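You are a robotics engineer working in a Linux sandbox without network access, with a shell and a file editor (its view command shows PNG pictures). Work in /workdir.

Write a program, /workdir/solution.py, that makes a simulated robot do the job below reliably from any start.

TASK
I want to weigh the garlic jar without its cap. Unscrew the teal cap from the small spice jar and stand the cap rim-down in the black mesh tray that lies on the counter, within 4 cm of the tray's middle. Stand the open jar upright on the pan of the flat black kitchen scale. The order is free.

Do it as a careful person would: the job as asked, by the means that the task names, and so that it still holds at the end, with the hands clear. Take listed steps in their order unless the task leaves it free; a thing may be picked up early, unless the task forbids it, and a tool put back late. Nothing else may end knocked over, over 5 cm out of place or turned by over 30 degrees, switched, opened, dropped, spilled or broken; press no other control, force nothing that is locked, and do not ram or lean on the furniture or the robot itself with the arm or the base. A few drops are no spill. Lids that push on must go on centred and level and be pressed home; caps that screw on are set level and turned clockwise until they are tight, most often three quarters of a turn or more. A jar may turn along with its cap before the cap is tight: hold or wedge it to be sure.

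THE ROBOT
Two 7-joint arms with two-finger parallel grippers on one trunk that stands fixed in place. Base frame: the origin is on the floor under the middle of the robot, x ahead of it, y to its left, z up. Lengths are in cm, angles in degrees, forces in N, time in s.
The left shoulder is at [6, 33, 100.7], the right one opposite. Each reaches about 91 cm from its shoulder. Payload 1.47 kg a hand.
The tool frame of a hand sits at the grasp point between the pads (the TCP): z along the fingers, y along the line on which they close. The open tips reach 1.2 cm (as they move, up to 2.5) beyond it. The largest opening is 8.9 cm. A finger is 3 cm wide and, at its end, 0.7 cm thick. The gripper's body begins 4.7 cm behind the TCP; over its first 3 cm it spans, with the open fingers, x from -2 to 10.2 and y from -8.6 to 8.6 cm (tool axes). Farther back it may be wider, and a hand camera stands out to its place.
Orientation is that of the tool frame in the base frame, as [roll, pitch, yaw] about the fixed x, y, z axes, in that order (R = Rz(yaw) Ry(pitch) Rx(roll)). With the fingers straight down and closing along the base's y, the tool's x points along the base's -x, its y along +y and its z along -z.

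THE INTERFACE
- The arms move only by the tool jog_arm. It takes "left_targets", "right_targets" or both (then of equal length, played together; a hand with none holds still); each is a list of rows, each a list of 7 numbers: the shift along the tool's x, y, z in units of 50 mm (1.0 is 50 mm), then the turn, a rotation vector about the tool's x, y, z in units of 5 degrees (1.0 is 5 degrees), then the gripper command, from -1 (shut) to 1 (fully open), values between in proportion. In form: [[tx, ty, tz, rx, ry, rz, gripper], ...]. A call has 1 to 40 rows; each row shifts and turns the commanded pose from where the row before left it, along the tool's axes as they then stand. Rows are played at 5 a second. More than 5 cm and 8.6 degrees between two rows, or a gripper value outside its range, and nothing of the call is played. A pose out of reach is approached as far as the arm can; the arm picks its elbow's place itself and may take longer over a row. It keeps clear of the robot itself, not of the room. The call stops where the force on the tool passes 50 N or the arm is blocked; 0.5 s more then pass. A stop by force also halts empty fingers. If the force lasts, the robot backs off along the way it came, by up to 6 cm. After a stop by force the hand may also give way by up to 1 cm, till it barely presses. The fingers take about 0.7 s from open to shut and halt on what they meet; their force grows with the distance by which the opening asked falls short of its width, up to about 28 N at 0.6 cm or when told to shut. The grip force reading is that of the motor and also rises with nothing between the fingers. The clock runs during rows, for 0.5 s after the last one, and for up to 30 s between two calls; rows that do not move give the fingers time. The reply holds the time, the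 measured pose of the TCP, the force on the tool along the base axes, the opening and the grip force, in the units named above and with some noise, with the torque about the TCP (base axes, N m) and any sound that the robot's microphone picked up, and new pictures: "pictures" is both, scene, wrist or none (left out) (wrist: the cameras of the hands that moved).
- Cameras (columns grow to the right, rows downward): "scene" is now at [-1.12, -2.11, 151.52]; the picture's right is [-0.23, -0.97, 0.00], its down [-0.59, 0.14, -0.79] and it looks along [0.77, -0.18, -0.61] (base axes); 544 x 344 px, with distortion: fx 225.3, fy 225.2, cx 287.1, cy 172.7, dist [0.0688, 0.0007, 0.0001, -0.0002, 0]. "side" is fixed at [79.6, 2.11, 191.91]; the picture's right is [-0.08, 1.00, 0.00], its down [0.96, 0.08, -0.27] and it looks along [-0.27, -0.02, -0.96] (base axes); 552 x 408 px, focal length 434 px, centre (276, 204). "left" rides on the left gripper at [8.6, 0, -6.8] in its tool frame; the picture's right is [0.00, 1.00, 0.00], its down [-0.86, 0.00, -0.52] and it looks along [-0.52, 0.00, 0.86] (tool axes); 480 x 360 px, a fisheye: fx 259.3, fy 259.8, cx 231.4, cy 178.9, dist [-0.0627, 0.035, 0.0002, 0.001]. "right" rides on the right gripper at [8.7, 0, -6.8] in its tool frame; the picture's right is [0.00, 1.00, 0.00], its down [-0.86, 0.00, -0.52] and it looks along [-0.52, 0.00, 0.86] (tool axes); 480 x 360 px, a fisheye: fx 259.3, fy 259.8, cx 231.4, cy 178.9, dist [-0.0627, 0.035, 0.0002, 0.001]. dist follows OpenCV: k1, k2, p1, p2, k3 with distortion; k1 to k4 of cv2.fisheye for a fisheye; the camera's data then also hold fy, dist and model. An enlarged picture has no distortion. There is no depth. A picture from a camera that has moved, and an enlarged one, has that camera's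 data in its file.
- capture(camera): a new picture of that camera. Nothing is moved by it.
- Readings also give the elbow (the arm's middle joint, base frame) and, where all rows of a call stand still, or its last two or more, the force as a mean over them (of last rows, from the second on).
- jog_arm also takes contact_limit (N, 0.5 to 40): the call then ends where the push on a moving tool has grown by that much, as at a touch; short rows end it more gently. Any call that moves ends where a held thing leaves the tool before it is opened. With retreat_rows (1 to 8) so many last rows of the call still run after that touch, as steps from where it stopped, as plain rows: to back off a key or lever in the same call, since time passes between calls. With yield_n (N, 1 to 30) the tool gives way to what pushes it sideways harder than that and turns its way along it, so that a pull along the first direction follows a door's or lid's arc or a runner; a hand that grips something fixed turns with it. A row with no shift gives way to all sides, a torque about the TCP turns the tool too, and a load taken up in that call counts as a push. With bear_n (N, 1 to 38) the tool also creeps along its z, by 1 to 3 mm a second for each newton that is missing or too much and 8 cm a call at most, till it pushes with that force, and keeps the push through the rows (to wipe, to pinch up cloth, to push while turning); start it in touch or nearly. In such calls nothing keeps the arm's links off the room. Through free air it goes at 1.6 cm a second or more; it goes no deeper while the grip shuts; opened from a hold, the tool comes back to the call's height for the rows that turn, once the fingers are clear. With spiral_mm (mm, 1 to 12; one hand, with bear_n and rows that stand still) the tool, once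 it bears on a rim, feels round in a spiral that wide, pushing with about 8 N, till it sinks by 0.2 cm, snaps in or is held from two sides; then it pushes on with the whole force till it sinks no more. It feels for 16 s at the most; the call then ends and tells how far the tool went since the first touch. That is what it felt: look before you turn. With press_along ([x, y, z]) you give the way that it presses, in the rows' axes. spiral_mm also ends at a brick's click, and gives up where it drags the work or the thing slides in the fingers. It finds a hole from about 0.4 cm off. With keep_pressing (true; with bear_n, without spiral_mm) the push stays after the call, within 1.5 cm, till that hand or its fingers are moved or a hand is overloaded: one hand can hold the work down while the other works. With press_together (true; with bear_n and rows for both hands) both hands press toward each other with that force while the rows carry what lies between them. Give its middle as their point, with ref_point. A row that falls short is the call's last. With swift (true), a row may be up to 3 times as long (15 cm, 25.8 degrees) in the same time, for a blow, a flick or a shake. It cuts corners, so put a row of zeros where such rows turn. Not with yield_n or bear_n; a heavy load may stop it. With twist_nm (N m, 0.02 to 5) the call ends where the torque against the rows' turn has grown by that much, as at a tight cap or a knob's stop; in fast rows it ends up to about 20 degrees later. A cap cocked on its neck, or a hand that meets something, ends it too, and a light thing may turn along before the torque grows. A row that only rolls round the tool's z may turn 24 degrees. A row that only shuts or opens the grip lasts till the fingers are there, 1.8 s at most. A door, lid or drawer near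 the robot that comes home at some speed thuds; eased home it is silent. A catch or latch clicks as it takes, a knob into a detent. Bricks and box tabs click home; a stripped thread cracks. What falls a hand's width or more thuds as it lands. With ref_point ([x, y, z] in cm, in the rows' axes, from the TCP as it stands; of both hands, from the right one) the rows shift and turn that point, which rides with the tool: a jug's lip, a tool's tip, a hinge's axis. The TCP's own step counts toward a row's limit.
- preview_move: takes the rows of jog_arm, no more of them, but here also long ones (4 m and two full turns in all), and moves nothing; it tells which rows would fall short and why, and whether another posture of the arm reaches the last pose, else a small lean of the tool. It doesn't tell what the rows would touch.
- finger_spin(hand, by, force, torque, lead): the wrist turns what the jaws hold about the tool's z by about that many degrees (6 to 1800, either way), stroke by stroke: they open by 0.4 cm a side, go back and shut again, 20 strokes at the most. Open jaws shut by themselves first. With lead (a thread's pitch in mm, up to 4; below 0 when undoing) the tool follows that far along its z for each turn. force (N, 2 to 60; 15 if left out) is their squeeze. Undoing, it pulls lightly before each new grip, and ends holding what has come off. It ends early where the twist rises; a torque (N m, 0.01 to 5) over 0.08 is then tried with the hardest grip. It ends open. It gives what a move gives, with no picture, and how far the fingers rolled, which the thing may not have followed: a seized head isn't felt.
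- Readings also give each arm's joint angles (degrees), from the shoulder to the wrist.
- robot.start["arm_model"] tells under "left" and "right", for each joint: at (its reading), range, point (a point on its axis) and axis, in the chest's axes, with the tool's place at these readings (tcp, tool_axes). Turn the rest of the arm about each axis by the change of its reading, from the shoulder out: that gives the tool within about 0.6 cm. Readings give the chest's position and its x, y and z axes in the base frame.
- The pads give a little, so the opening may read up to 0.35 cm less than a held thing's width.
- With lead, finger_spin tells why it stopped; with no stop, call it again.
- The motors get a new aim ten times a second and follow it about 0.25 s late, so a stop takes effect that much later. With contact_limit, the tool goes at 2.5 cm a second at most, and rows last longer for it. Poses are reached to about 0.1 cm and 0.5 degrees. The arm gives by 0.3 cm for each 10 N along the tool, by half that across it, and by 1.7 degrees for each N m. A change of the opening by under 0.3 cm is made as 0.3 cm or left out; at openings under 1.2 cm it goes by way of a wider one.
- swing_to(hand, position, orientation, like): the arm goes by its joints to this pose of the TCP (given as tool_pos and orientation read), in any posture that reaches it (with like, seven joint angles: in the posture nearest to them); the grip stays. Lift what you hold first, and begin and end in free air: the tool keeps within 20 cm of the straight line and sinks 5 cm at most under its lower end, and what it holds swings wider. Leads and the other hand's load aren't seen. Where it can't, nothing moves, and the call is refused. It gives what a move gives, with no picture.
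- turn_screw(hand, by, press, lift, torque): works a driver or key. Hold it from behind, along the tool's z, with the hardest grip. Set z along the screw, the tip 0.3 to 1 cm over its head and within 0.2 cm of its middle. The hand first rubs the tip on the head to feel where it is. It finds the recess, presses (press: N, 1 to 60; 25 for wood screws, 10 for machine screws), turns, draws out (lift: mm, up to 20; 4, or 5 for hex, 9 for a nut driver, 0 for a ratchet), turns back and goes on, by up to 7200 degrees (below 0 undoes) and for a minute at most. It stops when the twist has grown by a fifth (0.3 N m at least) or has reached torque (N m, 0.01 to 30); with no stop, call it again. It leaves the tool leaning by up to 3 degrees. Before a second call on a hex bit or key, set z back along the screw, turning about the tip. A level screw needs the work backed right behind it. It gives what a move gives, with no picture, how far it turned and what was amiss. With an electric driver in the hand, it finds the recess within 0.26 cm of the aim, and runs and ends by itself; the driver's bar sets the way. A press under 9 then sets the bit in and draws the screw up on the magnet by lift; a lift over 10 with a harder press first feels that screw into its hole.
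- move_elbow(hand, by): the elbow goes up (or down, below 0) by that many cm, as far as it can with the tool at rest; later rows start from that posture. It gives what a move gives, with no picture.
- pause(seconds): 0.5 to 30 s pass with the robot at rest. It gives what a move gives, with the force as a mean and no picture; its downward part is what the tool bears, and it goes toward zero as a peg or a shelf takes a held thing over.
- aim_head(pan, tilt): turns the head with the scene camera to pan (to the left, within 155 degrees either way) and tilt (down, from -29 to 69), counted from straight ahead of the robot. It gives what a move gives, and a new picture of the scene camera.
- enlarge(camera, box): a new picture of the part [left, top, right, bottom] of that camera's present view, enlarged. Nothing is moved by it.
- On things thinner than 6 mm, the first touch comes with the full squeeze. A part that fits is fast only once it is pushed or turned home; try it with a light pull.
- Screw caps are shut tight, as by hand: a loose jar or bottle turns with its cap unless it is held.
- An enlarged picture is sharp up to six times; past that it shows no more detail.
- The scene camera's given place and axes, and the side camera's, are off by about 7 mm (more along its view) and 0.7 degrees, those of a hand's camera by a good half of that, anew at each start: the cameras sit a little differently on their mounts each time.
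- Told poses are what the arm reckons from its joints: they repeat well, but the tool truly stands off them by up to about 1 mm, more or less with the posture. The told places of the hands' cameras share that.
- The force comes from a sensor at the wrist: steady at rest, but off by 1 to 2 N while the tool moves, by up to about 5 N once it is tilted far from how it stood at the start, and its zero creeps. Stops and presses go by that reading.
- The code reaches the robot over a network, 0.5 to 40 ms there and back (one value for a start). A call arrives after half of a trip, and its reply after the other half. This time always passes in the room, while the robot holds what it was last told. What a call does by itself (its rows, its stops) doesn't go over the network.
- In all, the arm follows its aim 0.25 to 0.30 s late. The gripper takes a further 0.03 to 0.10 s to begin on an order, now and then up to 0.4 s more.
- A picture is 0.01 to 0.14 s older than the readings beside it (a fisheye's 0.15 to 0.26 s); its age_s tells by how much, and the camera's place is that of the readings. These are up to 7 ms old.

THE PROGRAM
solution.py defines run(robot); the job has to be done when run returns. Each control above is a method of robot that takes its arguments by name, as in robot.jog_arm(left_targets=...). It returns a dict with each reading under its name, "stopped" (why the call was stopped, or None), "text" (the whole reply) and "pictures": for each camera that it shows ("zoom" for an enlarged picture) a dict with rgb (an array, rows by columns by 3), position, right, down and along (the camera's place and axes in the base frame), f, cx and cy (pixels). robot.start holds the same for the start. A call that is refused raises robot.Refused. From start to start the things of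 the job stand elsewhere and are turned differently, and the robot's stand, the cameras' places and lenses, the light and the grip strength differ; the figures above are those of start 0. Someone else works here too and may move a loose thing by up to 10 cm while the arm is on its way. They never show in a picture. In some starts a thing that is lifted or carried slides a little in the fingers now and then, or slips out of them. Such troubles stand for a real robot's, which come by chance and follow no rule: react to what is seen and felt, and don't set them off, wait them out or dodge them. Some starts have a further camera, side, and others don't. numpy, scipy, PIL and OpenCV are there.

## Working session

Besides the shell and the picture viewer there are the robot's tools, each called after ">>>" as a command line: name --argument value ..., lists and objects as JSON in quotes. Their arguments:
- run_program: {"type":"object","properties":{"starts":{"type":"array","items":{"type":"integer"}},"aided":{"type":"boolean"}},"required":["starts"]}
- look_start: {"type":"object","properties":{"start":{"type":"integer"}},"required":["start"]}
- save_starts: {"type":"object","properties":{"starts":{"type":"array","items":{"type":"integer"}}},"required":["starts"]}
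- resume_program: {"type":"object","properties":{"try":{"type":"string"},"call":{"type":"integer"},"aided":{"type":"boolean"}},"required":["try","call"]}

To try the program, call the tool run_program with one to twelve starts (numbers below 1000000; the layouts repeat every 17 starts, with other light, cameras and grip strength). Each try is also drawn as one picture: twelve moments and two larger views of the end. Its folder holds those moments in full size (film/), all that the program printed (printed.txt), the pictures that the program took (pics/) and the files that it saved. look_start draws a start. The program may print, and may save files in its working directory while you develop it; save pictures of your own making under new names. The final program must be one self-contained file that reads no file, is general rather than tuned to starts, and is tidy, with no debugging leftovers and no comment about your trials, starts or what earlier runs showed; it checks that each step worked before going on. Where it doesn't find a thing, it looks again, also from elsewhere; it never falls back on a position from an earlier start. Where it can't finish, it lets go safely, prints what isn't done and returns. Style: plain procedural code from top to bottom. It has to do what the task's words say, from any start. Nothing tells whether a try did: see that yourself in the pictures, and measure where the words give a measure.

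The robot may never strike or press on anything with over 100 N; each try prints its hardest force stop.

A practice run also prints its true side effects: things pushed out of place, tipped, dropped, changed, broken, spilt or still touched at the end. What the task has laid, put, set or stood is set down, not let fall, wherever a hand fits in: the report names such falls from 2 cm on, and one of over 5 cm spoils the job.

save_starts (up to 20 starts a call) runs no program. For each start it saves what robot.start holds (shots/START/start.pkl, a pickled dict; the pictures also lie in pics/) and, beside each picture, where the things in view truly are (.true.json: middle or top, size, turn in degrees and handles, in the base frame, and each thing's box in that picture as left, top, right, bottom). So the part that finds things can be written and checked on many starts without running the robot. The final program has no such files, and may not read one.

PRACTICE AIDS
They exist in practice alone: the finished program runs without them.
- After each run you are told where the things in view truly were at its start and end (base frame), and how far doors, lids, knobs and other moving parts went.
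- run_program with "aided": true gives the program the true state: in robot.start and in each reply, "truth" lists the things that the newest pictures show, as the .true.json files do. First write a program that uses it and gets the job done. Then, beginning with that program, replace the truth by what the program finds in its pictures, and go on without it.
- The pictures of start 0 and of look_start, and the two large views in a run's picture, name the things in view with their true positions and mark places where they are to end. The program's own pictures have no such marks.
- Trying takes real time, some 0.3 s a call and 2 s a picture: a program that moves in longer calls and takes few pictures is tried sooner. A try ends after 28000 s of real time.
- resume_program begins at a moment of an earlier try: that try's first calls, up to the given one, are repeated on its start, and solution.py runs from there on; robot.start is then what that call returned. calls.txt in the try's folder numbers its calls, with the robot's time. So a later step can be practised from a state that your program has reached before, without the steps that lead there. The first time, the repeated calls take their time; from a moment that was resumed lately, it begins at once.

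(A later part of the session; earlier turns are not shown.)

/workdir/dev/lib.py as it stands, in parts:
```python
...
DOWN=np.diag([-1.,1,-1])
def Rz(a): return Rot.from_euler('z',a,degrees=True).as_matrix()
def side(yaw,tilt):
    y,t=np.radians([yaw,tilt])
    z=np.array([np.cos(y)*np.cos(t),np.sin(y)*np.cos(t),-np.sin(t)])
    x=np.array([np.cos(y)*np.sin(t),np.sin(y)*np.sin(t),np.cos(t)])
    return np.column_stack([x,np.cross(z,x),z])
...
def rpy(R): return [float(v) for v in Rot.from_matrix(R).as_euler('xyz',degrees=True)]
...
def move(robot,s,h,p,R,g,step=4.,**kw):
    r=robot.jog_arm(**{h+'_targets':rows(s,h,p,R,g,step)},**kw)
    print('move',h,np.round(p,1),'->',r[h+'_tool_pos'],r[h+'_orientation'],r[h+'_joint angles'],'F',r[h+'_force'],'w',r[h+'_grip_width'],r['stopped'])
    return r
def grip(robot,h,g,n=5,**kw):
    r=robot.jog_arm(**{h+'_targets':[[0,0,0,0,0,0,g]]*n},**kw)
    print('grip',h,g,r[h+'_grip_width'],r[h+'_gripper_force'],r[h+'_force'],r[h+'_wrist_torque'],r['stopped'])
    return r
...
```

View /workdir/pics/t.png

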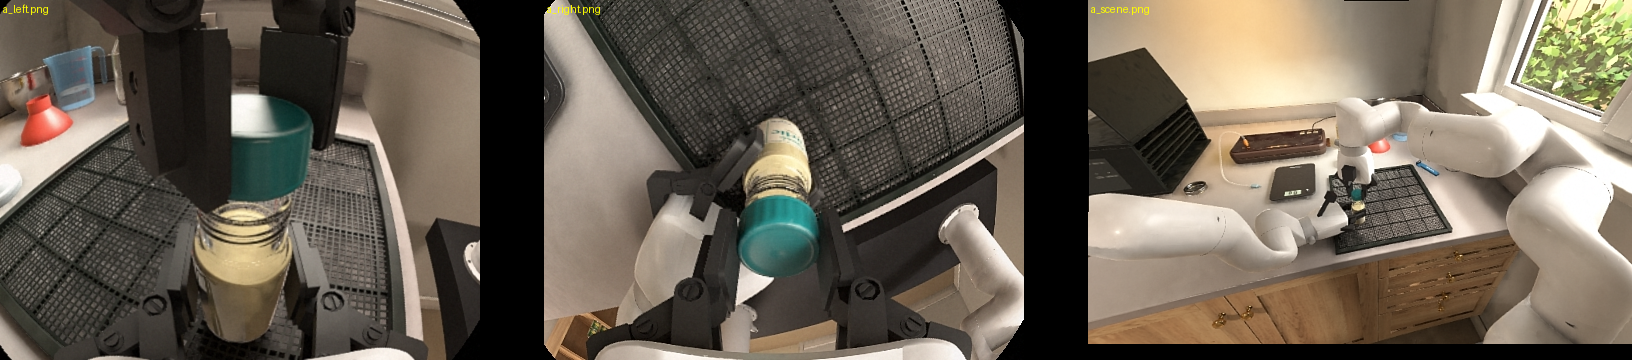

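```bash
cd /workdir; cat dev/lib.py > solution.py; cat >> solution.py <<'E'
K={}
N=[0]
def upd(s,tag):
    for t in s.get('truth',[]):
        if t['name']=='bottom drying tray': K['tray']=np.array(t.get('top',t.get('centre')))
        if t['name']=='kitchen scale pan': K['pan']=np.array(t['top'])
        if t['name']=='lid': K['lid']=np.array(t['centre']); K['lt']=(t['yaw'],t['tilt'])
        if t['name']=='spice jar': K['jar']=np.array(t['centre']); K['jt']=(t['yaw'],t['tilt'])
    print('#',tag,s['time'],'jar',K.get('jar'),K.get('jt'),'lid',K.get('lid'),K.get('lt'),'tray',K.get('tray'),'pan',K.get('pan'),'L',s['left_tool_pos'],s['left_grip_width'],'R',s['right_tool_pos'],s['right_grip_width'],s['stopped'])
    N[0]+=1; pickle.dump(s,open(f'd{N[0]:02d}_{tag}.pkl','wb'))
def top(xdir): return Rz(xdir+180)@DOWN
def azim(p,y0): return np.degrees(np.arctan2(p[1]-y0,p[0]-6))
def flat(a): return np.array([np.cos(np.radians(a)),np.sin(np.radians(a)),0])
def run(robot):
    s=robot.start; upd(s,'start')
    s=move(robot,s,'left',np.r_[s['left_tool_pos'][:2],124],None,1)
    s=move(robot,s,'right',[35,-30,125],DOWN,1)
    s=robot.swing_to(hand='right',position=[40,-35,122],orientation=rpy(top(-70)),like=[0,0,0,85,0,85,70])
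    s=robot.swing_to(hand='left',position=[42,40,118],orientation=rpy(side(-40,5)),like=[-10,-8,0,150,110,70,-150])
    s=robot.aim_head(pan=5,tilt=48); upd(s,'survey')
    upd(robot.capture(camera='left'),'survey'); upd(robot.capture(camera='right'),'survey')
    for k in range(3):
        jar=K['jar'].copy(); yaw=azim(jar,33)-35; R=side(yaw,5); d=flat(yaw)
        g=np.r_[jar[:2],96.9]-1.0*d
        s=move(robot,s,'left',g-8*d+[0,0,12],R,1,pictures='wrist'); upd(s,'above')
        if np.linalg.norm(K['jar']-jar)>1: continue
        s=move(robot,s,'left',g-8*d,R,1,pictures='wrist'); upd(s,'before')
        if np.linalg.norm(K['jar']-jar)<1: break
        s=move(robot,s,'left',g-8*d+[0,0,12],R,1)
    s=move(robot,s,'left',g,R,1,pictures='wrist',step=1.5); upd(s,'around')
    s=grip(robot,'left',-1,6,pictures='wrist'); upd(s,'gripped')
    s=move(robot,s,'left',g+[0,0,3.5],R,-1,step=1,pictures='both'); upd(s,'lifted')
    w=K['tray']+12.5*flat(120); yaw=azim(w,33)-25; R=side(yaw,5); d=flat(yaw); w[2]=97.4
    s=move(robot,s,'left',w-d+[0,0,3],R,-1,step=2,pictures='both'); upd(s,'carried')
    s=move(robot,s,'left',w-d-[0,0,1],R,-1,step=.25,contact_limit=4,pictures='wrist'); upd(s,'set')
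    cap=K['lid'].copy()
    s=move(robot,s,'right',cap+[0,0,9],top(yaw+45),0.6,pictures='wrist'); upd(s,'hover1')
    s=move(robot,s,'right',cap+[0,0,9],top(yaw-45),0.6,pictures='wrist'); upd(s,'hover2')
    s=move(robot,s,'right',cap+[0,0,1.8],top(yaw-40),0.3,step=1,contact_limit=8)
    s=grip(robot,'right',-1,6,pictures='wrist'); upd(s,'capgrip')
    for k in range(8):
        if k==0:
            for i in range(4):
                s=robot.jog_arm(right_targets=[[0,0,0,0,0,-.5,-1]]*2); print('  T',s['right_wrist_torque'][2],s['right_gripper_force'],s['left_gripper_force'])
        s=robot.jog_arm(right_targets=[[0,0,-0.4*10/360/5,0,0,-2,-1]]*(6 if k==0 else 8)); f0=s['right_force'][2]
        s=robot.jog_arm(right_targets=[[0,0,-0.02,0,0,0,-1]]*3+[[0,0,0,0,0,0,-1]]*3,pictures='wrist'); print('pull',f0,s['right_force'],s['right_wrist_torque']); upd(s,'pull')
        if abs(s['right_force'][2])<2: break
        s=robot.jog_arm(right_targets=[[0,0,0.06,0,0,0,-1]]+[[0,0,0,0,0,0,0.2]]*3+[[0,0,0,0,0,4,0.2]]*4+[[0,0,0,0,0,0,-1]]*4)
    s=move(robot,s,'right',cap+[0,0,4.8],None,-1,step=1,pictures='wrist'); upd(s,'capoff')
    t=K['tray']
    s=move(robot,s,'right',[t[0],t[1],cap[2]+4.8],top(yaw),-1,step=2,pictures='wrist'); upd(s,'capover')
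    s=move(robot,s,'right',[t[0],t[1],96],None,-1,step=2,pictures='wrist'); upd(s,'caplow')
    s=move(robot,s,'right',[t[0],t[1],93],None,-1,step=.25,contact_limit=3,pictures='wrist'); upd(s,'capset')
    s=grip(robot,'right',0.3,4)
    s=move(robot,s,'right',[t[0],t[1],103],None,0.3,step=2,pictures='wrist'); upd(s,'capleft')
    s=move(robot,s,'right',[t[0]-5,t[1]-8,118],None,1,pictures='both'); upd(s,'capdone')
    s=move(robot,s,'left',np.array(s['left_tool_pos'])+[0,0,3.3],None,-1,step=1,pictures='wrist'); upd(s,'lift2')
    p=K['pan']; yaw=azim(p,33)-25; R=side(yaw,5); d=flat(yaw); z=s['left_tool_pos'][2]
    s=move(robot,s,'left',np.r_[p[:2],z]-d,R,-1,step=2,pictures='both'); upd(s,'overpan')
    s=move(robot,s,'left',np.r_[p[:2],97.5]-d,R,-1,step=.25,contact_limit=3,pictures='wrist'); upd(s,'onpan')
    s=grip(robot,'left',1,5)
    s=move(robot,s,'left',np.array(s['left_tool_pos'])-9*d+[0,0,1],R,1,step=1.5,pictures='wrist'); upd(s,'back')
    s=move(robot,s,'left',np.array(s['left_tool_pos'])-5*d+[0,0,12],R,1,pictures='both'); upd(s,'end')
E
```

```text
(no output)
```

>>> run_program --starts '[1,3,4,8,11,12,13,15]' --aided true

```text
start 1: the program crashed; ended at 15 s after 6 calls; force stops 0; side effects: none; picture: runs/006_start1/film.png
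truly, at the start (base frame, cm): spice jar middle [62.2, 24.7, 96.0], turned -27.0 degrees; lid middle [62.2, 24.7, 100.4], turned -27.0 degrees; bottom drying tray top [60.0, -18.0, 91.5], turned -90.0 degrees; kitchen scale pan top [80.8, 15.0, 92.8], turned -90.0 degrees; bottom drying tray middle [60.0, -18.3, 91.6], turned -90.0 degrees
truly, at the end (base frame, cm): spice jar middle [62.2, 24.7, 96.0], turned -27.0 degrees; lid middle [62.2, 24.7, 100.4], turned -27.0 degrees; bottom drying tray top [60.0, -18.0, 91.5], turned -90.0 degrees; kitchen scale pan top [80.8, 15.0, 92.8], turned -90.0 degrees; bottom drying tray middle [60.0, -18.3, 91.6], turned -90.0 degrees
# start 0.0 jar [62.2 24.7 96. ] (-27.0, 0) lid [ 62.2  24.7 100.4] (-27.0, 0) tray [ 60.  -18.3  91.6] pan [80.8 15.  92.8] L [27.97, 66.5, 114.86] 8.88 R [31.96, -2.39, 115.32] 8.88 None
move left [ 28.   66.5 124. ] -> [27.94, 66.42, 124.05] [-180.0, 0.0, -180.0] [-35.6, -5.9, -18.8, 76.8, -2.0, 108.7, 125.0] F [0.0, -0.2, 0.2] w 8.88 None
move right [ 35 -30 125] -> [34.96, -29.99, 125.02] [179.8, 0.1, -179.9] [36.2, -26.4, -17.9, 91.9, -8.4, 113.0, -163.3] F [-0.3, 0.3, 0.1] w 8.88 None
# survey 14.9 jar [62.2 24.7 96. ] (-27.0, 0) lid [ 62.2  24.7 100.4] (-27.0, 0) tray [ 60.  -18.3  91.6] pan [80.8 15.  92.8] L [41.95, 40.01, 118.02] 8.88 R [40.03, -34.99, 121.96] 8.88 None
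Traceback (most recent call last):
  File "solution.py", line 56, in run
    upd(robot.capture(camera='left'),'survey'); upd(robot.capture(camera='right'),'survey')
    ~~~^^^^^^^^^^^^^^^^^^^^^^^^^^^^^^^^^^^^^^^
  File "solution.py", line 44, in upd
    print('#',tag,s['time'],'jar',K.get('jar'),K.get('jt'),'lid',K.get('lid'),K.get('lt'),'tray',K.get('tray'),'pan',K.get('pan'),'L',s['left_tool_pos'],s['left_grip_width'],'R',s['right_tool_pos'],s['right_grip_width'],s['stopped'])
                  ~^^^^^^^^
KeyError: 'time'

start 3: the program crashed; ended at 13 s after 6 calls; force stops 0; side effects: none; picture: runs/006_start3/film.png
truly, at the start (base frame, cm): spice jar middle [64.4, 28.9, 96.0], turned -124.0 degrees; lid middle [64.4, 28.9, 100.4], turned -124.0 degrees; bottom drying tray top [60.0, -23.0, 91.5], turned -90.0 degrees; kitchen scale pan top [80.8, 10.0, 92.8], turned -90.0 degrees; bottom drying tray middle [60.0, -23.3, 91.6], turned -90.0 degrees
truly, at the end (base frame, cm): spice jar middle [64.4, 28.9, 96.0], turned -124.0 degrees; lid middle [64.4, 28.9, 100.4], turned -124.0 degrees; bottom drying tray top [60.0, -23.0, 91.5], turned -90.0 degrees; kitchen scale pan top [80.8, 10.0, 92.8], turned -90.0 degrees; bottom drying tray middle [60.0, -23.3, 91.6], turned -90.0 degrees
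# start 0.0 jar [64.4 28.9 96. ] (-124.0, 0) lid [ 64.4  28.9 100.4] (-124.0, 0) tray [ 60.  -23.3  91.6] pan [80.8 10.  92.8] L [31.84, 22.73, 116.05] 8.87 R [31.85, -3.39, 115.07] 8.87 None
move left [ 31.8  22.7 124. ] -> [31.84, 22.7, 124.03] [-179.9, 0.1, 180.0] [66.0, -32.5, -23.6, 95.9, -13.6, 113.6, -139.8] F [0.3, -0.2, 0.4] w 8.87 None
move right [ 35 -30 125] -> [34.93, -30.04, 124.97] [179.8, 0.0, -179.9] [35.4, -26.4, -17.5, 92.1, -8.2, 113.0, -163.7] F [-0.1, 0.0, -0.2] w 8.87 None
# survey 12.5 jar [64.4 28.9 96. ] (-124.0, 0) lid [ 64.4  28.9 100.4] (-124.0, 0) tray [ 60.  -23.3  91.6] pan [80.8 10.  92.8] L [41.97, 40.04, 117.95] 8.87 R [39.97, -35.04, 122.0] 8.87 None
Traceback (most recent call last):
  File "solution.py", line 56, in run
    upd(robot.capture(camera='left'),'survey'); upd(robot.capture(camera='right'),'survey')
    ~~~^^^^^^^^^^^^^^^^^^^^^^^^^^^^^^^^^^^^^^^
  File "solution.py", line 44, in upd
    print('#',tag,s['time'],'jar',K.get('jar'),K.get('jt'),'lid',K.get('lid'),K.get('lt'),'tray',K.get('tray'),'pan',K.get('pan'),'L',s['left_tool_pos'],s['left_grip_width'],'R',s['right_tool_pos'],s['right_grip_width'],s['stopped'])
                  ~^^^^^^^^
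KeyError: 'time'

start 4: the program crashed; ended at 13 s after 6 calls; force stops 0; side effects: none; picture: runs/006_start4/film.png
truly, at the start (base frame, cm): spice jar middle [50.8, 35.4, 96.0], turned 22.0 degrees; lid middle [50.8, 35.4, 100.4], turned 22.0 degrees; bottom drying tray top [60.0, -18.0, 91.5], turned -90.0 degrees; kitchen scale pan top [80.8, 15.0, 92.8], turned -90.0 degrees; bottom drying tray middle [60.0, -18.3, 91.6], turned -90.0 degrees; kitchen scale tare button middle [70.4, 9.5, 92.9], slid to -0.0 (shut 0.0, open 0.2)
truly, at the end (base frame, cm): spice jar middle [50.8, 35.4, 96.0], turned 22.0 degrees; lid middle [50.8, 35.4, 100.4], turned 22.0 degrees; bottom drying tray top [60.0, -18.0, 91.5], turned -90.0 degrees; kitchen scale pan top [80.8, 15.0, 92.8], turned -90.0 degrees; bottom drying tray middle [60.0, -18.3, 91.6], turned -90.0 degrees
truly, parts that move: kitchen scale tare button slides from 0 (shut) to 2 (open) mm: -0 at the start, -0 to -0 on the way, -0 at the end
# start 0.0 jar [50.8 35.4 96. ] (22.0, 0) lid [ 50.8  35.4 100.4] (22.0, 0) tray [ 60.  -18.3  91.6] pan [80.8 15.  92.8] L [27.1, 28.26, 123.04] 8.88 R [39.12, -1.46, 115.15] 8.88 None
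move left [ 27.1  28.3 124. ] -> [27.09, 28.29, 124.0] [-180.0, 0.0, -180.0] [62.0, -43.3, -19.6, 101.5, -15.3, 119.2, -140.2] F [-0.3, 0.1, 0.0] w 8.88 None
move right [ 35 -30 125] -> [35.02, -30.06, 124.95] [179.8, 0.1, -180.0] [29.5, -25.6, -14.2, 92.1, -6.4, 112.5, -165.9] F [0.1, 0.1, 0.2] w 8.88 None
# survey 12.7 jar [50.8 35.4 96. ] (22.0, 0) lid [ 50.8  35.4 100.4] (22.0, 0) tray [ 60.  -18.3  91.6] pan [80.8 15.  92.8] L [41.95, 39.97, 118.04] 8.88 R [39.97, -34.98, 122.0] 8.88 None
Traceback (most recent call last):
  File "solution.py", line 56, in run
    upd(robot.capture(camera='left'),'survey'); upd(robot.capture(camera='right'),'survey')
    ~~~^^^^^^^^^^^^^^^^^^^^^^^^^^^^^^^^^^^^^^^
  File "solution.py", line 44, in upd
    print('#',tag,s['time'],'jar',K.get('jar'),K.get('jt'),'lid',K.get('lid'),K.get('lt'),'tray',K.get('tray'),'pan',K.get('pan'),'L',s['left_tool_pos'],s['left_grip_width'],'R',s['right_tool_pos'],s['right_grip_width'],s['stopped'])
                  ~^^^^^^^^
KeyError: 'time'

start 8: the program crashed; ended at 12 s after 6 calls; force stops 0; side effects: none; picture: runs/006_start8/film.png
truly, at the start (base frame, cm): spice jar middle [44.1, 20.0, 96.0], turned -148.0 degrees; lid middle [44.1, 20.0, 100.4], turned -148.0 degrees; bottom drying tray top [55.0, -33.0, 91.5], turned -90.0 degrees; kitchen scale pan top [75.8, 0.0, 92.8], turned -90.0 degrees; kitchen scale tare button middle [65.4, -5.5, 92.9], slid to -0.0 (shut 0.0, open 0.2); bottom drying tray middle [55.0, -33.3, 91.6], turned -90.0 degrees; kitchen scale middle [74.0, 0.0, 91.9], turned -90.0 degrees
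truly, at the end (base frame, cm): spice jar middle [44.1, 20.0, 96.0], turned -148.0 degrees; lid middle [44.1, 20.0, 100.4], turned -148.0 degrees; bottom drying tray top [55.0, -33.0, 91.5], turned -90.0 degrees; kitchen scale pan top [75.8, 0.0, 92.8], turned -90.0 degrees; bottom drying tray middle [55.0, -33.3, 91.6], turned -90.0 degrees; screw band middle [78.5, 37.2, 91.9], turned -90.0 degrees
truly, parts that move: kitchen scale tare button slides from 0 (shut) to 2 (open) mm: -0 at the start, -0 to -0 on the way, -0 at the end
# start 0.0 jar [44.1 20.  96. ] (-148.0, 0) lid [ 44.1  20.  100.4] (-148.0, 0) tray [ 55.  -33.3  91.6] pan [75.8  0.  92.8] L [33.96, 19.55, 120.37] 8.87 R [38.48, -7.5, 117.62] 8.87 None
move left [ 34.   19.6 124. ] -> [33.99, 19.59, 123.95] [179.9, -0.1, -179.9] [46.4, -23.1, -13.3, 92.4, -5.5, 110.1, -147.7] F [-0.2, -0.2, 0.0] w 8.87 None
move right [ 35 -30 125] -> [34.97, -30.08, 125.0] [179.9, 0.0, 180.0] [27.1, -25.3, -12.8, 92.0, -5.8, 112.6, -166.7] F [-0.2, 0.0, -0.3] w 8.87 None
# survey 11.6 jar [44.1 20.  96. ] (-148.0, 0) lid [ 44.1  20.  100.4] (-148.0, 0) tray [ 55.  -33.3  91.6] pan [75.8  0.  92.8] L [41.99, 40.01, 118.03] 8.87 R [39.99, -35.0, 121.98] 8.87 None
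Traceback (most recent call last):
  File "solution.py", line 56, in run
    upd(robot.capture(camera='left'),'survey'); upd(robot.capture(camera='right'),'survey')
    ~~~^^^^^^^^^^^^^^^^^^^^^^^^^^^^^^^^^^^^^^^
  File "solution.py", line 44, in upd
    print('#',tag,s['time'],'jar',K.get('jar'),K.get('jt'),'lid',K.get('lid'),K.get('lt'),'tray',K.get('tray'),'pan',K.get('pan'),'L',s['left_tool_pos'],s['left_grip_width'],'R',s['right_tool_pos'],s['right_grip_width'],s['stopped'])
                  ~^^^^^^^^
KeyError: 'time'

start 11: the program crashed; ended at 12 s after 6 calls; force stops 0; side effects: none; picture: runs/006_start11/film.png
truly, at the start (base frame, cm): spice jar middle [28.2, 6.0, 96.0], turned -173.0 degrees; lid middle [28.2, 6.0, 100.4], turned -173.0 degrees; bottom drying tray top [45.0, -23.0, 91.5], turned -90.0 degrees; kitchen scale pan top [65.8, 10.0, 92.8], turned -90.0 degrees; kitchen scale tare button middle [55.4, 4.5, 92.9], slid to -0.0 (shut 0.0, open 0.2); bottom drying tray middle [45.0, -23.3, 91.6], turned -90.0 degrees; kitchen scale middle [64.0, 10.0, 91.9], turned -90.0 degrees; grey hose plug middle [64.6, 24.9, 91.6], turned 61.0 degrees
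truly, at the end (base frame, cm): spice jar middle [28.2, 6.0, 96.0], turned -173.0 degrees; lid middle [28.2, 6.0, 100.4], turned -173.0 degrees; bottom drying tray top [45.0, -23.0, 91.5], turned -90.0 degrees; kitchen scale pan top [65.8, 10.0, 92.8], turned -90.0 degrees; bottom drying tray middle [45.0, -23.3, 91.6], turned -90.0 degrees; grey hose plug middle [64.6, 24.9, 91.6], turned 61.0 degrees; screw band middle [68.6, 47.2, 91.9], turned -90.0 degrees; flat jar lid middle [68.6, 47.2, 91.2], turned 70.0 degrees; lid lifter middle [59.9, -48.3, 91.9], turned 25.0 degrees; empty pint jar middle [59.0, -60.0, 97.1], turned -80.0 degrees; clear hose middle [79.0, 36.5, 96.6]; empty quart jar middle [73.5, -50.0, 99.6], turned -110.0 degrees
truly, parts that move: kitchen scale tare button slides from 0 (shut) to 2 (open) mm: -0 at the start, -0 to -0 on the way, -0 at the end
# start 0.0 jar [28.2  6.  96. ] (-173.0, 0) lid [ 28.2   6.  100.4] (-173.0, 0) tray [ 45.  -23.3  91.6] pan [65.8 10.  92.8] L [36.76, 13.49, 117.57] 8.88 R [35.9, -15.63, 123.77] 8.88 None
move left [ 36.8  13.5 124. ] -> [36.77, 13.49, 123.98] [-180.0, 0.0, 180.0] [37.4, -12.5, -4.0, 83.9, -0.9, 108.6, -146.7] F [0.4, 0.2, 0.3] w 8.88 None
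move right [ 35 -30 125] -> [35.02, -29.92, 125.01] [180.0, 0.0, 180.0] [64.5, -32.4, -31.1, 91.0, -18.1, 116.4, -150.8] F [0.0, 0.1, -0.3] w 8.88 None
# survey 11.9 jar [28.2  6.  96. ] (-173.0, 0) lid [ 28.2   6.  100.4] (-173.0, 0) tray [ 45.  -23.3  91.6] pan [65.8 10.  92.8] L [42.01, 40.0, 117.96] 8.88 R [40.01, -34.93, 122.0] 8.88 None
Traceback (most recent call last):
  File "solution.py", line 56, in run
    upd(robot.capture(camera='left'),'survey'); upd(robot.capture(camera='right'),'survey')
    ~~~^^^^^^^^^^^^^^^^^^^^^^^^^^^^^^^^^^^^^^^
  File "solution.py", line 44, in upd
    print('#',tag,s['time'],'jar',K.get('jar'),K.get('jt'),'lid',K.get('lid'),K.get('lt'),'tray',K.get('tray'),'pan',K.get('pan'),'L',s['left_tool_pos'],s['left_grip_width'],'R',s['right_tool_pos'],s['right_grip_width'],s['stopped'])
                  ~^^^^^^^^
KeyError: 'time'

start 12: the program crashed; ended at 12 s after 6 calls; force stops 0; side effects: none; picture: runs/006_start12/film.png
truly, at the start (base frame, cm): spice jar middle [49.4, 3.4, 96.0], turned -75.0 degrees; lid middle [49.4, 3.4, 100.4], turned -75.0 degrees; bottom drying tray top [54.8, -21.8, 91.5], turned 85.0 degrees; kitchen scale pan top [80.8, 10.0, 92.8], turned -90.0 degrees; bottom drying tray middle [54.8, -21.6, 91.6], turned 85.0 degrees; kitchen scale tare button middle [70.4, 4.5, 92.9], slid to -0.0 (shut 0.0, open 0.2)
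truly, at the end (base frame, cm): spice jar middle [49.4, 3.4, 96.0], turned -75.0 degrees; lid middle [49.4, 3.4, 100.4], turned -75.0 degrees; bottom drying tray top [54.8, -21.8, 91.5], turned 85.0 degrees; kitchen scale pan top [80.8, 10.0, 92.8], turned -90.0 degrees; bottom drying tray middle [54.8, -21.6, 91.6], turned 85.0 degrees
truly, parts that move: kitchen scale tare button slides from 0 (shut) to 2 (open) mm: -0 at the start, -0 to -0 on the way, -0 at the end
# start 0.0 jar [49.4  3.4 96. ] (-75.0, 0) lid [ 49.4   3.4 100.4] (-75.0, 0) tray [ 54.8 -21.6  91.6] pan [80.8 10.  92.8] L [34.86, 17.85, 116.78] 8.87 R [36.8, -13.59, 119.85] 8.87 None
move left [ 34.9  17.8 124. ] -> [34.83, 17.86, 124.04] [-179.9, 0.0, 180.0] [82.3, -26.4, -33.9, 89.5, -15.4, 112.0, -134.6] F [-0.2, 0.2, 0.2] w 8.87 None
move right [ 35 -30 125] -> [34.94, -29.98, 125.01] [179.9, 0.0, 179.9] [55.6, -30.1, -27.6, 91.4, -14.7, 115.1, -154.9] F [-0.4, -0.1, 0.2] w 8.87 None
# survey 12.2 jar [49.4  3.4 96. ] (-75.0, 0) lid [ 49.4   3.4 100.4] (-75.0, 0) tray [ 54.8 -21.6  91.6] pan [80.8 10.  92.8] L [42.0, 39.99, 117.99] 8.87 R [39.98, -34.96, 121.99] 8.87 None
Traceback (most recent call last):
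  File "solution.py", line 56, in run
    upd(robot.capture(camera='left'),'survey'); upd(robot.capture(camera='right'),'survey')
    ~~~^^^^^^^^^^^^^^^^^^^^^^^^^^^^^^^^^^^^^^^
  File "solution.py", line 44, in upd
    print('#',tag,s['time'],'jar',K.get('jar'),K.get('jt'),'lid',K.get('lid'),K.get('lt'),'tray',K.get('tray'),'pan',K.get('pan'),'L',s['left_tool_pos'],s['left_grip_width'],'R',s['right_tool_pos'],s['right_grip_width'],s['stopped'])
                  ~^^^^^^^^
KeyError: 'time'

start 13: the program crashed; ended at 12 s after 6 calls; force stops 0; side effects: none; picture: runs/006_start13/film.png
truly, at the start (base frame, cm): spice jar middle [37.6, 11.4, 96.0], turned -123.0 degrees; lid middle [37.6, 11.4, 100.4], turned -123.0 degrees; bottom drying tray top [55.0, -13.0, 91.5], turned -90.0 degrees; kitchen scale pan top [75.8, 20.0, 92.8], turned -90.0 degrees; bottom drying tray middle [55.0, -13.3, 91.6], turned -90.0 degrees; kitchen scale tare button middle [65.4, 14.5, 92.9], slid to -0.0 (shut 0.0, open 0.2)
truly, at the end (base frame, cm): spice jar middle [37.6, 11.4, 96.0], turned -123.0 degrees; lid middle [37.6, 11.4, 100.4], turned -123.0 degrees; bottom drying tray top [55.0, -13.0, 91.5], turned -90.0 degrees; kitchen scale pan top [75.8, 20.0, 92.8], turned -90.0 degrees; bottom drying tray middle [55.0, -13.3, 91.6], turned -90.0 degrees; empty pint jar middle [69.0, -50.0, 97.1], turned -80.0 degrees; grey hose plug middle [74.6, 34.9, 91.6], turned 61.0 degrees; kitchen scale tare button middle [65.4, 14.5, 92.9], slid to -0.0 (shut 0.0, open 0.2); lid lifter middle [69.9, -38.3, 91.9], turned 25.0 degrees; bent used jar lid middle [62.5, -57.8, 91.4], turned 110.0 degrees
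truly, parts that move: kitchen scale tare button slides from 0 (shut) to 2 (open) mm: -0 at the start, -0 to -0 on the way, -0 at the end
# start 0.0 jar [37.6 11.4 96. ] (-123.0, 0) lid [ 37.6  11.4 100.4] (-123.0, 0) tray [ 55.  -13.3  91.6] pan [75.8 20.  92.8] L [33.52, 20.19, 116.71] 8.88 R [38.66, -6.64, 121.39] 8.88 None
move left [ 33.5  20.2 124. ] -> [33.49, 20.23, 124.07] [-179.9, 0.1, 179.9] [76.2, -29.8, -29.5, 92.6, -15.4, 113.0, -136.1] F [0.1, 0.2, -0.3] w 8.88 None
move right [ 35 -30 125] -> [34.94, -30.07, 124.99] [180.0, 0.1, 179.9] [27.1, -25.4, -12.8, 92.1, -5.9, 112.6, -166.6] F [0.0, 0.2, -0.2] w 8.88 None
# survey 12.3 jar [37.6 11.4 96. ] (-123.0, 0) lid [ 37.6  11.4 100.4] (-123.0, 0) tray [ 55.  -13.3  91.6] pan [75.8 20.  92.8] L [42.0, 39.99, 117.98] 8.88 R [39.99, -35.02, 121.97] 8.88 None
Traceback (most recent call last):
  File "solution.py", line 56, in run
    upd(robot.capture(camera='left'),'survey'); upd(robot.capture(camera='right'),'survey')
    ~~~^^^^^^^^^^^^^^^^^^^^^^^^^^^^^^^^^^^^^^^
  File "solution.py", line 44, in upd
    print('#',tag,s['time'],'jar',K.get('jar'),K.get('jt'),'lid',K.get('lid'),K.get('lt'),'tray',K.get('tray'),'pan',K.get('pan'),'L',s['left_tool_pos'],s['left_grip_width'],'R',s['right_tool_pos'],s['right_grip_width'],s['stopped'])
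                  ~^^^^^^^^
KeyError: 'time'

start 15: the program crashed; ended at 11 s after 6 calls; force stops 0; side effects: none; picture: runs/006_start15/film.png
truly, at the start (base frame, cm): spice jar middle [47.7, 0.7, 96.0], turned -140.0 degrees; lid middle [47.7, 0.7, 100.4], turned -140.0 degrees; bottom drying tray top [45.0, -23.0, 91.5], turned -90.0 degrees; kitchen scale pan top [65.8, 10.0, 92.8], turned -90.0 degrees; bottom drying tray middle [45.0, -23.3, 91.6], turned -90.0 degrees; kitchen scale tare button middle [55.4, 4.5, 92.9], slid to -0.0 (shut 0.0, open 0.2); kitchen scale middle [64.0, 10.0, 91.9], turned -90.0 degrees; grey hose plug middle [64.6, 24.9, 91.6], turned 61.0 degrees
truly, at the end (base frame, cm): spice jar middle [47.7, 0.7, 96.0], turned -140.0 degrees; lid middle [47.7, 0.7, 100.4], turned -140.0 degrees; bottom drying tray top [45.0, -23.0, 91.5], turned -90.0 degrees; kitchen scale pan top [65.8, 10.0, 92.8], turned -90.0 degrees; bottom drying tray middle [45.0, -23.3, 91.6], turned -90.0 degrees; grey hose plug middle [64.6, 24.9, 91.6], turned 61.0 degrees; screw band middle [68.6, 47.2, 91.9], turned -90.0 degrees; flat jar lid middle [68.6, 47.2, 91.2], turned 70.0 degrees; lid lifter middle [59.9, -48.3, 91.9], turned 25.0 degrees; empty pint jar middle [59.0, -60.0, 97.1], turned -80.0 degrees; clear hose middle [79.0, 36.5, 96.6]; empty quart jar middle [73.5, -50.0, 99.6], turned -110.0 degrees
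truly, parts that move: kitchen scale tare button slides from 0 (shut) to 2 (open) mm: -0 at the start, -0 to -0 on the way, -0 at the end
# start 0.0 jar [47.7  0.7 96. ] (-140.0, 0) lid [ 47.7   0.7 100.4] (-140.0, 0) tray [ 45.  -23.3  91.6] pan [65.8 10.  92.8] L [37.16, 12.38, 123.08] 8.87 R [33.81, -19.96, 122.84] 8.87 None
move left [ 37.2  12.4 124. ] -> [37.15, 12.43, 124.0] [180.0, 0.0, -180.0] [50.4, -11.1, -13.7, 82.2, -2.8, 108.6, -143.9] F [0.2, 0.2, 0.1] w 8.87 None
move right [ 35 -30 125] -> [35.03, -30.05, 124.97] [179.9, 0.0, 179.8] [65.8, -33.0, -31.7, 91.0, -18.6, 116.6, -150.0] F [-0.1, 0.0, -0.2] w 8.87 None
# survey 10.9 jar [47.7  0.7 96. ] (-140.0, 0) lid [ 47.7   0.7 100.4] (-140.0, 0) tray [ 45.  -23.3  91.6] pan [65.8 10.  92.8] L [42.01, 40.01, 117.95] 8.87 R [40.0, -34.98, 122.01] 8.87 None
Traceback (most recent call last):
  File "solution.py", line 56, in run
    upd(robot.capture(camera='left'),'survey'); upd(robot.capture(camera='right'),'survey')
    ~~~^^^^^^^^^^^^^^^^^^^^^^^^^^^^^^^^^^^^^^^
  File "solution.py", line 44, in upd
    print('#',tag,s['time'],'jar',K.get('jar'),K.get('jt'),'lid',K.get('lid'),K.get('lt'),'tray',K.get('tray'),'pan',K.get('pan'),'L',s['left_tool_pos'],s['left_grip_width'],'R',s['right_tool_pos'],s['right_grip_width'],s['stopped'])
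                  ~^^^^^^^^
KeyError: 'time'
```

```bash
cd /workdir; python3 - <<'E'
t=open('solution.py').read()
t=t.replace("    print('#',tag,s['time']","    if 'time' in s: print('#',tag,s['time']")
t=t.replace("K={}\n","K={}\n_log=open('log.txt','w',buffering=1)\nimport builtins\ndef print(*a): builtins.print(*a,file=_log)\n")
open('solution.py','w').write(t)
E
cp solution.py dev/aided1.py
```

```text
(no output)
```

>>> run_program --starts '[11]' --aided true

```text
start 11: the program ran to its end; ended at 78 s after 40 calls; force stops 0; side effects: none; picture: runs/007_start11/film.png
truly, at the start (base frame, cm): spice jar middle [28.2, 6.0, 96.0], turned -173.0 degrees; lid middle [28.2, 6.0, 100.4], turned -173.0 degrees; bottom drying tray top [45.0, -23.0, 91.5], turned -90.0 degrees; kitchen scale pan top [65.8, 10.0, 92.8], turned -90.0 degrees; kitchen scale tare button middle [55.4, 4.5, 92.9], slid to -0.0 (shut 0.0, open 0.2); bottom drying tray middle [45.0, -23.3, 91.6], turned -90.0 degrees; kitchen scale middle [64.0, 10.0, 91.9], turned -90.0 degrees; grey hose plug middle [64.6, 24.9, 91.6], turned 61.0 degrees
truly, at the end (base frame, cm): spice jar middle [64.8, 10.9, 97.8], turned -122.0 degrees; lid middle [64.8, 10.9, 102.4], turned 21.0 degrees; bottom drying tray top [43.9, -23.5, 91.5], turned -90.0 degrees; kitchen scale pan top [65.8, 10.0, 92.8], turned -90.0 degrees; grey hose plug middle [64.6, 24.9, 91.6], turned 61.0 degrees; kitchen scale middle [64.0, 10.0, 91.9], turned -90.0 degrees; kitchen scale tare button middle [55.4, 4.5, 92.9], slid to -0.0 (shut 0.0, open 0.2); bottom drying tray middle [43.9, -23.7, 91.6], turned -90.0 degrees; clear hose middle [79.0, 36.5, 96.6]; screw band middle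 [68.6, 47.2, 91.9], turned -90.0 degrees; sealer lid middle [87.5, 17.1, 96.3], turned to -0.0 degrees (shut 0.0, open 100.0); flat jar lid middle [68.6, 47.2, 91.2], turned 70.0 degrees; lid lifter middle [59.9, -48.3, 91.9], turned 25.0 degrees; orange hose plug middle [88.5, 31.1, 98.9], turned -90.0 degrees; empty pint jar middle [59.0, -60.0, 97.1], turned -80.0 degrees; vacuum sealer middle [91.2, 16.9, 94.4], turned -90.0 degrees
truly, parts that move: kitchen scale tare button slides from 0 (shut) to 2 (open) mm: -0 at the start, -0 to -0 on the way, -0 at the end; top right unit drawer slides from 0 (shut) to 475 (open) mm: 0 at the start, 0 to 0 on the way, 0 at the end; second right unit drawer slides from 0 (shut) to 475 (open) mm: 0 at the start, 0 to 0 on the way, 0 at the end; sealer lid turns from 0 (shut) to 100 (open) degrees: -0 at the start, -0 to -0 on the way, -0 at the end; sealer lock lever turns from 0 (shut) to 75 (open) degrees: 0 at the start, 0 to 0 on the way, 0 at the end; vacuum button slides from 0 (shut) to 2 (open) mm: -0 at the start, -0 to -0 on the way, -0 at the end; seal button slides from 0 (shut) to 2 (open) mm: -0 at the start, -0 to -0 on the way, -0 at the end
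```

```bash
cd /workdir/runs/007_start11; sed -e 's/stopped in row \([0-9]*\) ([a-z]* hand): the force on the tool changed.*/TOUCH \1/' log.txt | cut -c1-235 | sed -e 's/ tray .* L \[/ L [/' | tail -n +5
```

```text
move left [ 27.5  15.  108.9] -> [27.44, 14.93, 108.83] [-178.9, -84.9, -86.4] [-29.8, -53.3, 4.6, 168.6, 78.4, 109.2, -119.2] F [-0.9, -0.1, 0.0] w 8.88 None
# above 13.2 jar [28.2  6.  96. ] (-173.0, 0) lid [ 28.2   6.  100.4] (-173.0, 0) L [27.44, 14.93, 108.83] 8.88 R [39.97, -34.98, 122.0] 8.88 None
move left [27.5 15.  96.9] -> [27.53, 14.95, 96.88] [-178.1, -85.0, -87.7] [-29.7, -28.9, 9.8, 173.4, 75.9, 99.2, -147.5] F [-1.2, 0.0, 0.2] w 8.88 None
# before 14.5 jar [28.2  6.  96. ] (-173.0, 0) lid [ 28.2   6.  100.4] (-173.0, 0) L [27.53, 14.95, 96.88] 8.88 R [39.96, -34.99, 122.01] 8.88 None
move left [28.1  7.  96.9] -> [28.2, 7.05, 97.0] [176.1, -85.1, -81.7] [-8.2, -31.1, 16.3, 174.7, 100.2, 86.8, -143.3] F [-1.1, -0.2, -0.1] w 8.88 None
# around 16.3 jar [28.2  6.  96. ] (-173.0, 0) lid [ 28.2   6.  100.4] (-173.0, 0) L [28.2, 7.05, 97.0] 8.88 R [39.97, -34.97, 122.0] 8.88 None
grip left -1 4.29 27.4 [-1.1, 0.1, -0.1] [-0.01, -0.04, 0.13] None
# gripped 18.4 jar [28.3  6.  96. ] (-173.0, 0) lid [ 28.3   6.  100.5] (-173.0, 0) L [28.2, 7.02, 97.01] 4.29 R [39.97, -34.98, 122.0] 8.88 None
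move left [ 28.1   7.  100.4] -> [28.05, 7.0, 100.41] [-178.4, -85.2, -87.2] [-6.6, -41.1, 14.6, 175.0, 99.5, 87.1, -134.1] F [-1.1, 0.2, -1.3] w 4.25 None
# lifted 19.9 jar [28.1  6.  97.8] (-172.0, 0) lid [ 28.1   6.  102.3] (-172.0, 0) L [28.05, 7.0, 100.41] 4.25 R [39.98, -34.98, 122.0] 8.88 None
move left [ 38.6 -11.5 100.4] -> [38.65, -11.47, 100.36] [179.6, -84.9, -78.9] [1.8, -1.9, 39.4, 141.0, 131.6, 55.6, -149.9] F [-1.3, 0.0, -1.6] w 4.25 None
# carried 22.6 jar [ 38.8 -12.5  97.8] (-166.0, 0) lid [ 38.8 -12.5 102.2] (-166.0, 0) L [38.65, -11.47, 100.36] 4.25 R [39.97, -34.98, 122.0] 8.88 None
move left [ 38.6 -11.5  96.4] -> [38.65, -11.48, 99.1] [179.7, -85.0, -78.9] [1.8, 0.5, 39.3, 141.2, 132.2, 56.1, -152.7] F [-1.0, -0.3, -0.4] w 4.25 TOUCH 7
# set 24.6 jar [ 38.8 -12.5  96.5] (-166.0, 0) lid [ 38.8 -12.5 101. ] (-166.0, 0) L [38.65, -11.48, 99.1] 4.25 R [39.97, -34.98, 122.0] 8.88 TOUCH 7
move right [ 38.8 -12.5 110. ] -> [38.81, -12.53, 110.02] [180.0, -0.2, -34.3] [12.3, -18.3, 16.2, 112.9, 4.9, 84.7, 61.5] F [0.0, 0.1, -0.1] w 7.07 None
# hover1 27.4 jar [ 38.8 -12.5  96.5] (-166.0, 0) lid [ 38.8 -12.5 101. ] (-166.0, 0) L [38.65, -11.47, 99.1] 4.25 R [38.81, -12.53, 110.02] 7.07 None
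move right [ 38.8 -12.5 110. ] -> [38.82, -12.49, 110.03] [-180.0, -0.1, -124.0] [-1.6, -19.9, 27.2, 112.5, 8.9, 85.5, 147.5] F [-0.1, 0.2, -0.1] w 7.07 None
# hover2 31.1 jar [ 38.8 -12.5  96.5] (-166.0, 0) lid [ 38.8 -12.5 101. ] (-166.0, 0) L [38.65, -11.47, 99.1] 4.25 R [38.82, -12.49, 110.03] 7.07 None
move right [ 38.8 -12.5 102.8] -> [38.8, -12.47, 102.85] [180.0, 0.2, -119.4] [-0.3, -20.5, 27.8, 124.8, 9.9, 73.6, 142.5] F [0.7, 0.3, 1.9] w 5.81 None
grip right -1 3.89 28.4 [-2.2, -0.1, 6.0] [0.04, 0.0, 0.0] None
# capgrip 36.7 jar [ 38.8 -12.5  96.5] (-166.0, 0) lid [ 38.8 -12.4 101. ] (-166.0, 0) L [38.66, -11.45, 99.09] 4.25 R [38.81, -12.43, 103.1] 3.89 None
  T -0.4 27.8 27.9
  T -0.37 28.1 27.4
  T -0.29 27.9 27.7
  T -0.2 27.9 28.1
pull 5.9 [-0.8, 0.9, 2.9] [0.04, 0.03, -0.06]
# pull 44.3 jar [ 38.8 -12.5  96.5] (-165.0, 0) lid [ 38.8 -12.5 101. ] (-86.0, 0) L [38.6, -11.5, 99.1] 4.25 R [38.75, -12.49, 103.2] 3.89 None
pull 5.2 [-2.6, 1.6, 1.1] [-0.04, 0.15, -0.04]
# pull 52.4 jar [ 38.8 -12.5  96.5] (-165.0, 0) lid [ 38.8 -12.5 101.1] (-6.0, 0) L [38.62, -11.49, 99.09] 4.25 R [38.73, -12.44, 103.17] 3.89 None
move right [ 38.8 -12.5 105.8] -> [38.8, -12.76, 104.69] [179.7, 0.0, -39.3] [10.9, -19.1, 17.8, 122.0, 5.7, 76.5, 65.7] F [2.3, -1.0, -24.3] w 3.89 None
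# capoff 53.6 jar [ 38.9 -12.9  98. ] (-165.0, 0) lid [ 38.9 -12.8 102.7] (-6.0, 0) L [38.69, -11.81, 100.56] 4.25 R [38.8, -12.76, 104.69] 3.89 None
move right [ 45.  -23.3 105.8] -> [42.95, -19.44, 106.67] [-179.6, 0.3, -65.4] [3.3, -17.6, 14.2, 118.0, 4.7, 78.7, 81.3] F [0.0, -0.2, 0.4] w 0.0 stopped in row 5 (right hand): the held thing left the tool; the commanded pose is now t
# capover 55.0 jar [ 38.7 -12.2  96.9] (-158.0, 14) lid [ 39.  -13.2 101.4] (-14.0, 14) L [38.57, -11.4, 99.07] 4.25 R [42.95, -19.44, 106.67] 0.0 stopped in row 5 (right hand): the held th
move right [ 45.  -23.3  96. ] -> [45.01, -23.36, 96.04] [-179.6, 0.3, -65.3] [1.1, -12.9, 11.8, 131.5, 3.4, 60.9, 76.4] F [-0.3, 0.0, 0.5] w 0.0 None
# caplow 56.7 jar [ 38.7 -12.2  96.9] (-158.0, 14) lid [ 39.  -13.2 101.4] (-14.0, 14) L [38.56, -11.41, 99.08] 4.22 R [45.01, -23.36, 96.04] 0.0 None
move right [ 45.  -23.3  93. ] -> [45.04, -23.28, 93.96] [-179.6, 0.2, -65.3] [1.2, -11.5, 12.1, 133.7, 3.2, 57.3, 76.7] F [-0.3, 0.1, 0.0] w 0.0 TOUCH 11
# capset 59.5 jar [ 38.7 -12.2  96.9] (-158.0, 14) lid [ 39.  -13.2 101.4] (-14.0, 14) L [38.57, -11.41, 99.08] 4.22 R [45.04, -23.28, 93.96] 0.0 TOUCH 11
grip right 0.3 5.77 0.0 [-0.4, -0.3, -0.1] [0.06, -0.08, 0.0] None
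move right [ 45.  -23.3 103. ] -> [44.96, -23.32, 103.03] [-179.6, 0.2, -65.3] [1.0, -15.6, 11.4, 122.4, 3.5, 72.6, 76.2] F [0.0, -0.2, -0.1] w 5.77 None
# capleft 62.8 jar [ 38.7 -12.2  96.9] (-158.0, 14) lid [ 39.  -13.2 101.4] (-14.0, 14) L [38.57, -11.41, 99.07] 4.22 R [44.96, -23.32, 103.03] 5.77 None
move right [ 40.  -31.3 118. ] -> [39.98, -31.36, 117.86] [-179.5, 0.2, -65.3] [-2.6, -22.8, 3.6, 104.2, 1.8, 98.2, 66.3] F [-0.3, -0.3, -0.2] w 8.88 None
# capdone 64.3 jar [ 38.7 -12.2  96.9] (-158.0, 14) lid [ 39.  -13.2 101.4] (-14.0, 14) L [38.58, -11.41, 99.07] 4.22 R [39.98, -31.36, 117.86] 8.88 None
move left [ 38.6 -11.4 102.4] -> [38.56, -11.41, 102.37] [179.8, -85.0, -79.1] [2.3, -5.7, 38.9, 140.9, 130.7, 55.0, -145.7] F [-1.0, -0.2, -1.7] w 4.22 None
# lift2 65.7 jar [ 38.6 -12.2 100.2] (-158.0, 14) lid [ 39.  -13.2 104.7] (-14.0, 14) L [38.56, -11.41, 102.37] 4.22 R [40.02, -31.34, 117.88] 8.88 None
move left [ 65.1  10.7 102.4] -> [65.21, 10.81, 102.33] [-179.9, -84.8, -45.9] [-10.3, 10.3, 22.7, 123.3, 130.6, 46.0, -149.2] F [-0.6, -0.2, -1.8] w 4.11 None
# overpan 69.9 jar [ 65.7  10.2 100.1] (-122.0, 13) lid [ 66.5   9.5 104.6] (22.0, 13) L [65.21, 10.81, 102.33] 4.11 R [40.02, -31.33, 117.89] 8.88 None
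move left [65.1 10.7 97.5] -> [65.08, 10.63, 100.21] [-179.5, -84.9, -46.3] [-10.0, 12.7, 22.3, 124.0, 132.3, 47.8, -152.7] F [-0.9, 0.0, -0.7] w 4.11 TOUCH 11
# onpan 72.7 jar [65.6 10.  98. ] (-122.0, 13) lid [ 66.3   9.3 102.5] (22.0, 13) L [65.08, 10.63, 100.21] 4.11 R [40.02, -31.34, 117.89] 8.88 TOUCH 11
grip left 1 8.88 0.1 [-0.9, -0.4, -0.5] [0.01, -0.09, 0.07] None
move left [ 58.8  17.1 101.2] -> [58.78, 17.15, 101.22] [-179.6, -84.9, -46.5] [-15.5, -1.4, 18.0, 139.6, 125.0, 57.1, -146.6] F [-1.3, -0.3, -0.4] w 8.88 None
# back 76.7 jar [64.8 10.9 97.8] (-122.0, 0) lid [ 64.8  10.9 102.4] (21.0, 0) L [58.78, 17.15, 101.22] 8.88 R [40.02, -31.34, 117.89] 8.88 None
move left [ 55.3  20.7 113.2] -> [55.33, 20.79, 113.16] [177.5, -85.3, -43.4] [-16.9, -21.6, 13.0, 141.3, 111.3, 56.3, -123.1] F [-1.2, -0.4, -0.9] w 8.88 None
# end 78.1 jar [64.8 10.9 97.8] (-122.0, 0) lid [ 64.8  10.9 102.4] (21.0, 0) L [55.33, 20.79, 113.16] 8.88 R [40.02, -31.33, 117.89] 8.88 None
```

```bash
cd /workdir; python3 - <<'E'
t=open('dev/aided1.py').read()
t=t.replace("""    cap=K['lid'].copy()
""","""    s=grip(robot,'left',0.4,4,pictures='wrist'); upd(s,'letgo')
    s=move(robot,s,'left',np.r_[K['jar'][:2],97.4]-d,R,0.4,step=1,pictures='wrist'); upd(s,'around2')
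    s=grip(robot,'left',-1,5,pictures='wrist'); upd(s,'regrip')
    cap=K['lid'].copy()
""")
t=t.replace("""s=robot.jog_arm(right_targets=[[0,0,-0.02,0,0,0,-1]]*3+[[0,0,0,0,0,0,-1]]*3,pictures='wrist'); print('pull',f0,s['right_force'],s['right_wrist_torque']); upd(s,'pull')
        if abs(s['right_force'][2])<2: break
        s=robot.jog_arm(right_targets=[[0,0,0.06,0,0,0,-1]]+""","""z0=s['right_tool_pos'][2]; s=robot.jog_arm(right_targets=[[0,0,-0.03,0,0,0,-1]]*4+[[0,0,0,0,0,0,-1]]*3); print('pull',k,f0,s['right_force'],s['right_wrist_torque'],s['right_tool_pos'][2]-z0,s['left_force'])
        if s['right_force'][2]>-2 and s['right_force'][2]>f0-2: break
        s=robot.jog_arm(right_targets=[[0,0,0.12,0,0,0,-1]]+""")
open('solution.py','w').write(t)
E
cp solution.py dev/aided2.py
cat > dev/brief.py <<'E'
import sys,re,glob,pickle,os
for d in sys.argv[1:]:
    print('==',d); prev=None
    for l in open(d+'/log.txt'):
        if l.startswith('  T'): print('T',l.split()[1],end=' '); g=l.split()[2:]
        if l.startswith('pull'): print('|',l.split()[1],re.findall(r'-?\d+\.\d',l)[3],end=' ')
        if 'left the tool' in l and l.startswith('move'): print('\n  LOST',l[:60])
        m=re.match(r'# (\w+) (\S+) jar \[(.*?)\] \((.*?), (.*?)\) lid \[(.*?)\] \((.*?), (.*?)\) tray \[(.*?)\] pan \[(.*?)\] L \[(.*?)\] (\S+) R \[(.*?)\] (\S+)',l)
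        if m:
            f=lambda s:[float(x) for x in s.replace(',',' ').split()]
            tag=m[1]; jar=f(m[3]); lid=f(m[6]); tray=f(m[9]); pan=f(m[10]); L=f(m[11]); R=f(m[13])
            if prev:
                for n,a,b in (('tray',tray,prev[0]),('pan',pan,prev[1])):
                    if abs(a[0]-b[0])+abs(a[1]-b[1])>.8: print(f'\n  {n} MOVED at {tag}',b,a)
                if tag in('survey','above','before','around') and abs(jar[0]-prev[2][0])+abs(jar[1]-prev[2][1])>.5: print('\n  jar MOVED at',tag,prev[2],jar)
            prev=(tray,pan,jar)
            if tag in('lifted','carried','set','regrip','lift2','overpan','onpan'): print(f'{tag}:{L[2]-jar[2]:.1f}/{m[5]}/w{m[12]}',end=' ')
            if tag in('capoff','capover','caplow','capset'): print(f'{tag}:{R[2]-lid[2]:.1f}/{m[8]}/w{m[14]}',end=' ')
            if tag=='end': print('\n  END jar',jar,m[5],'pan',pan,'lid',lid,m[8],'tray',tray,'grip',g)
E
```

```text
(no output)
```

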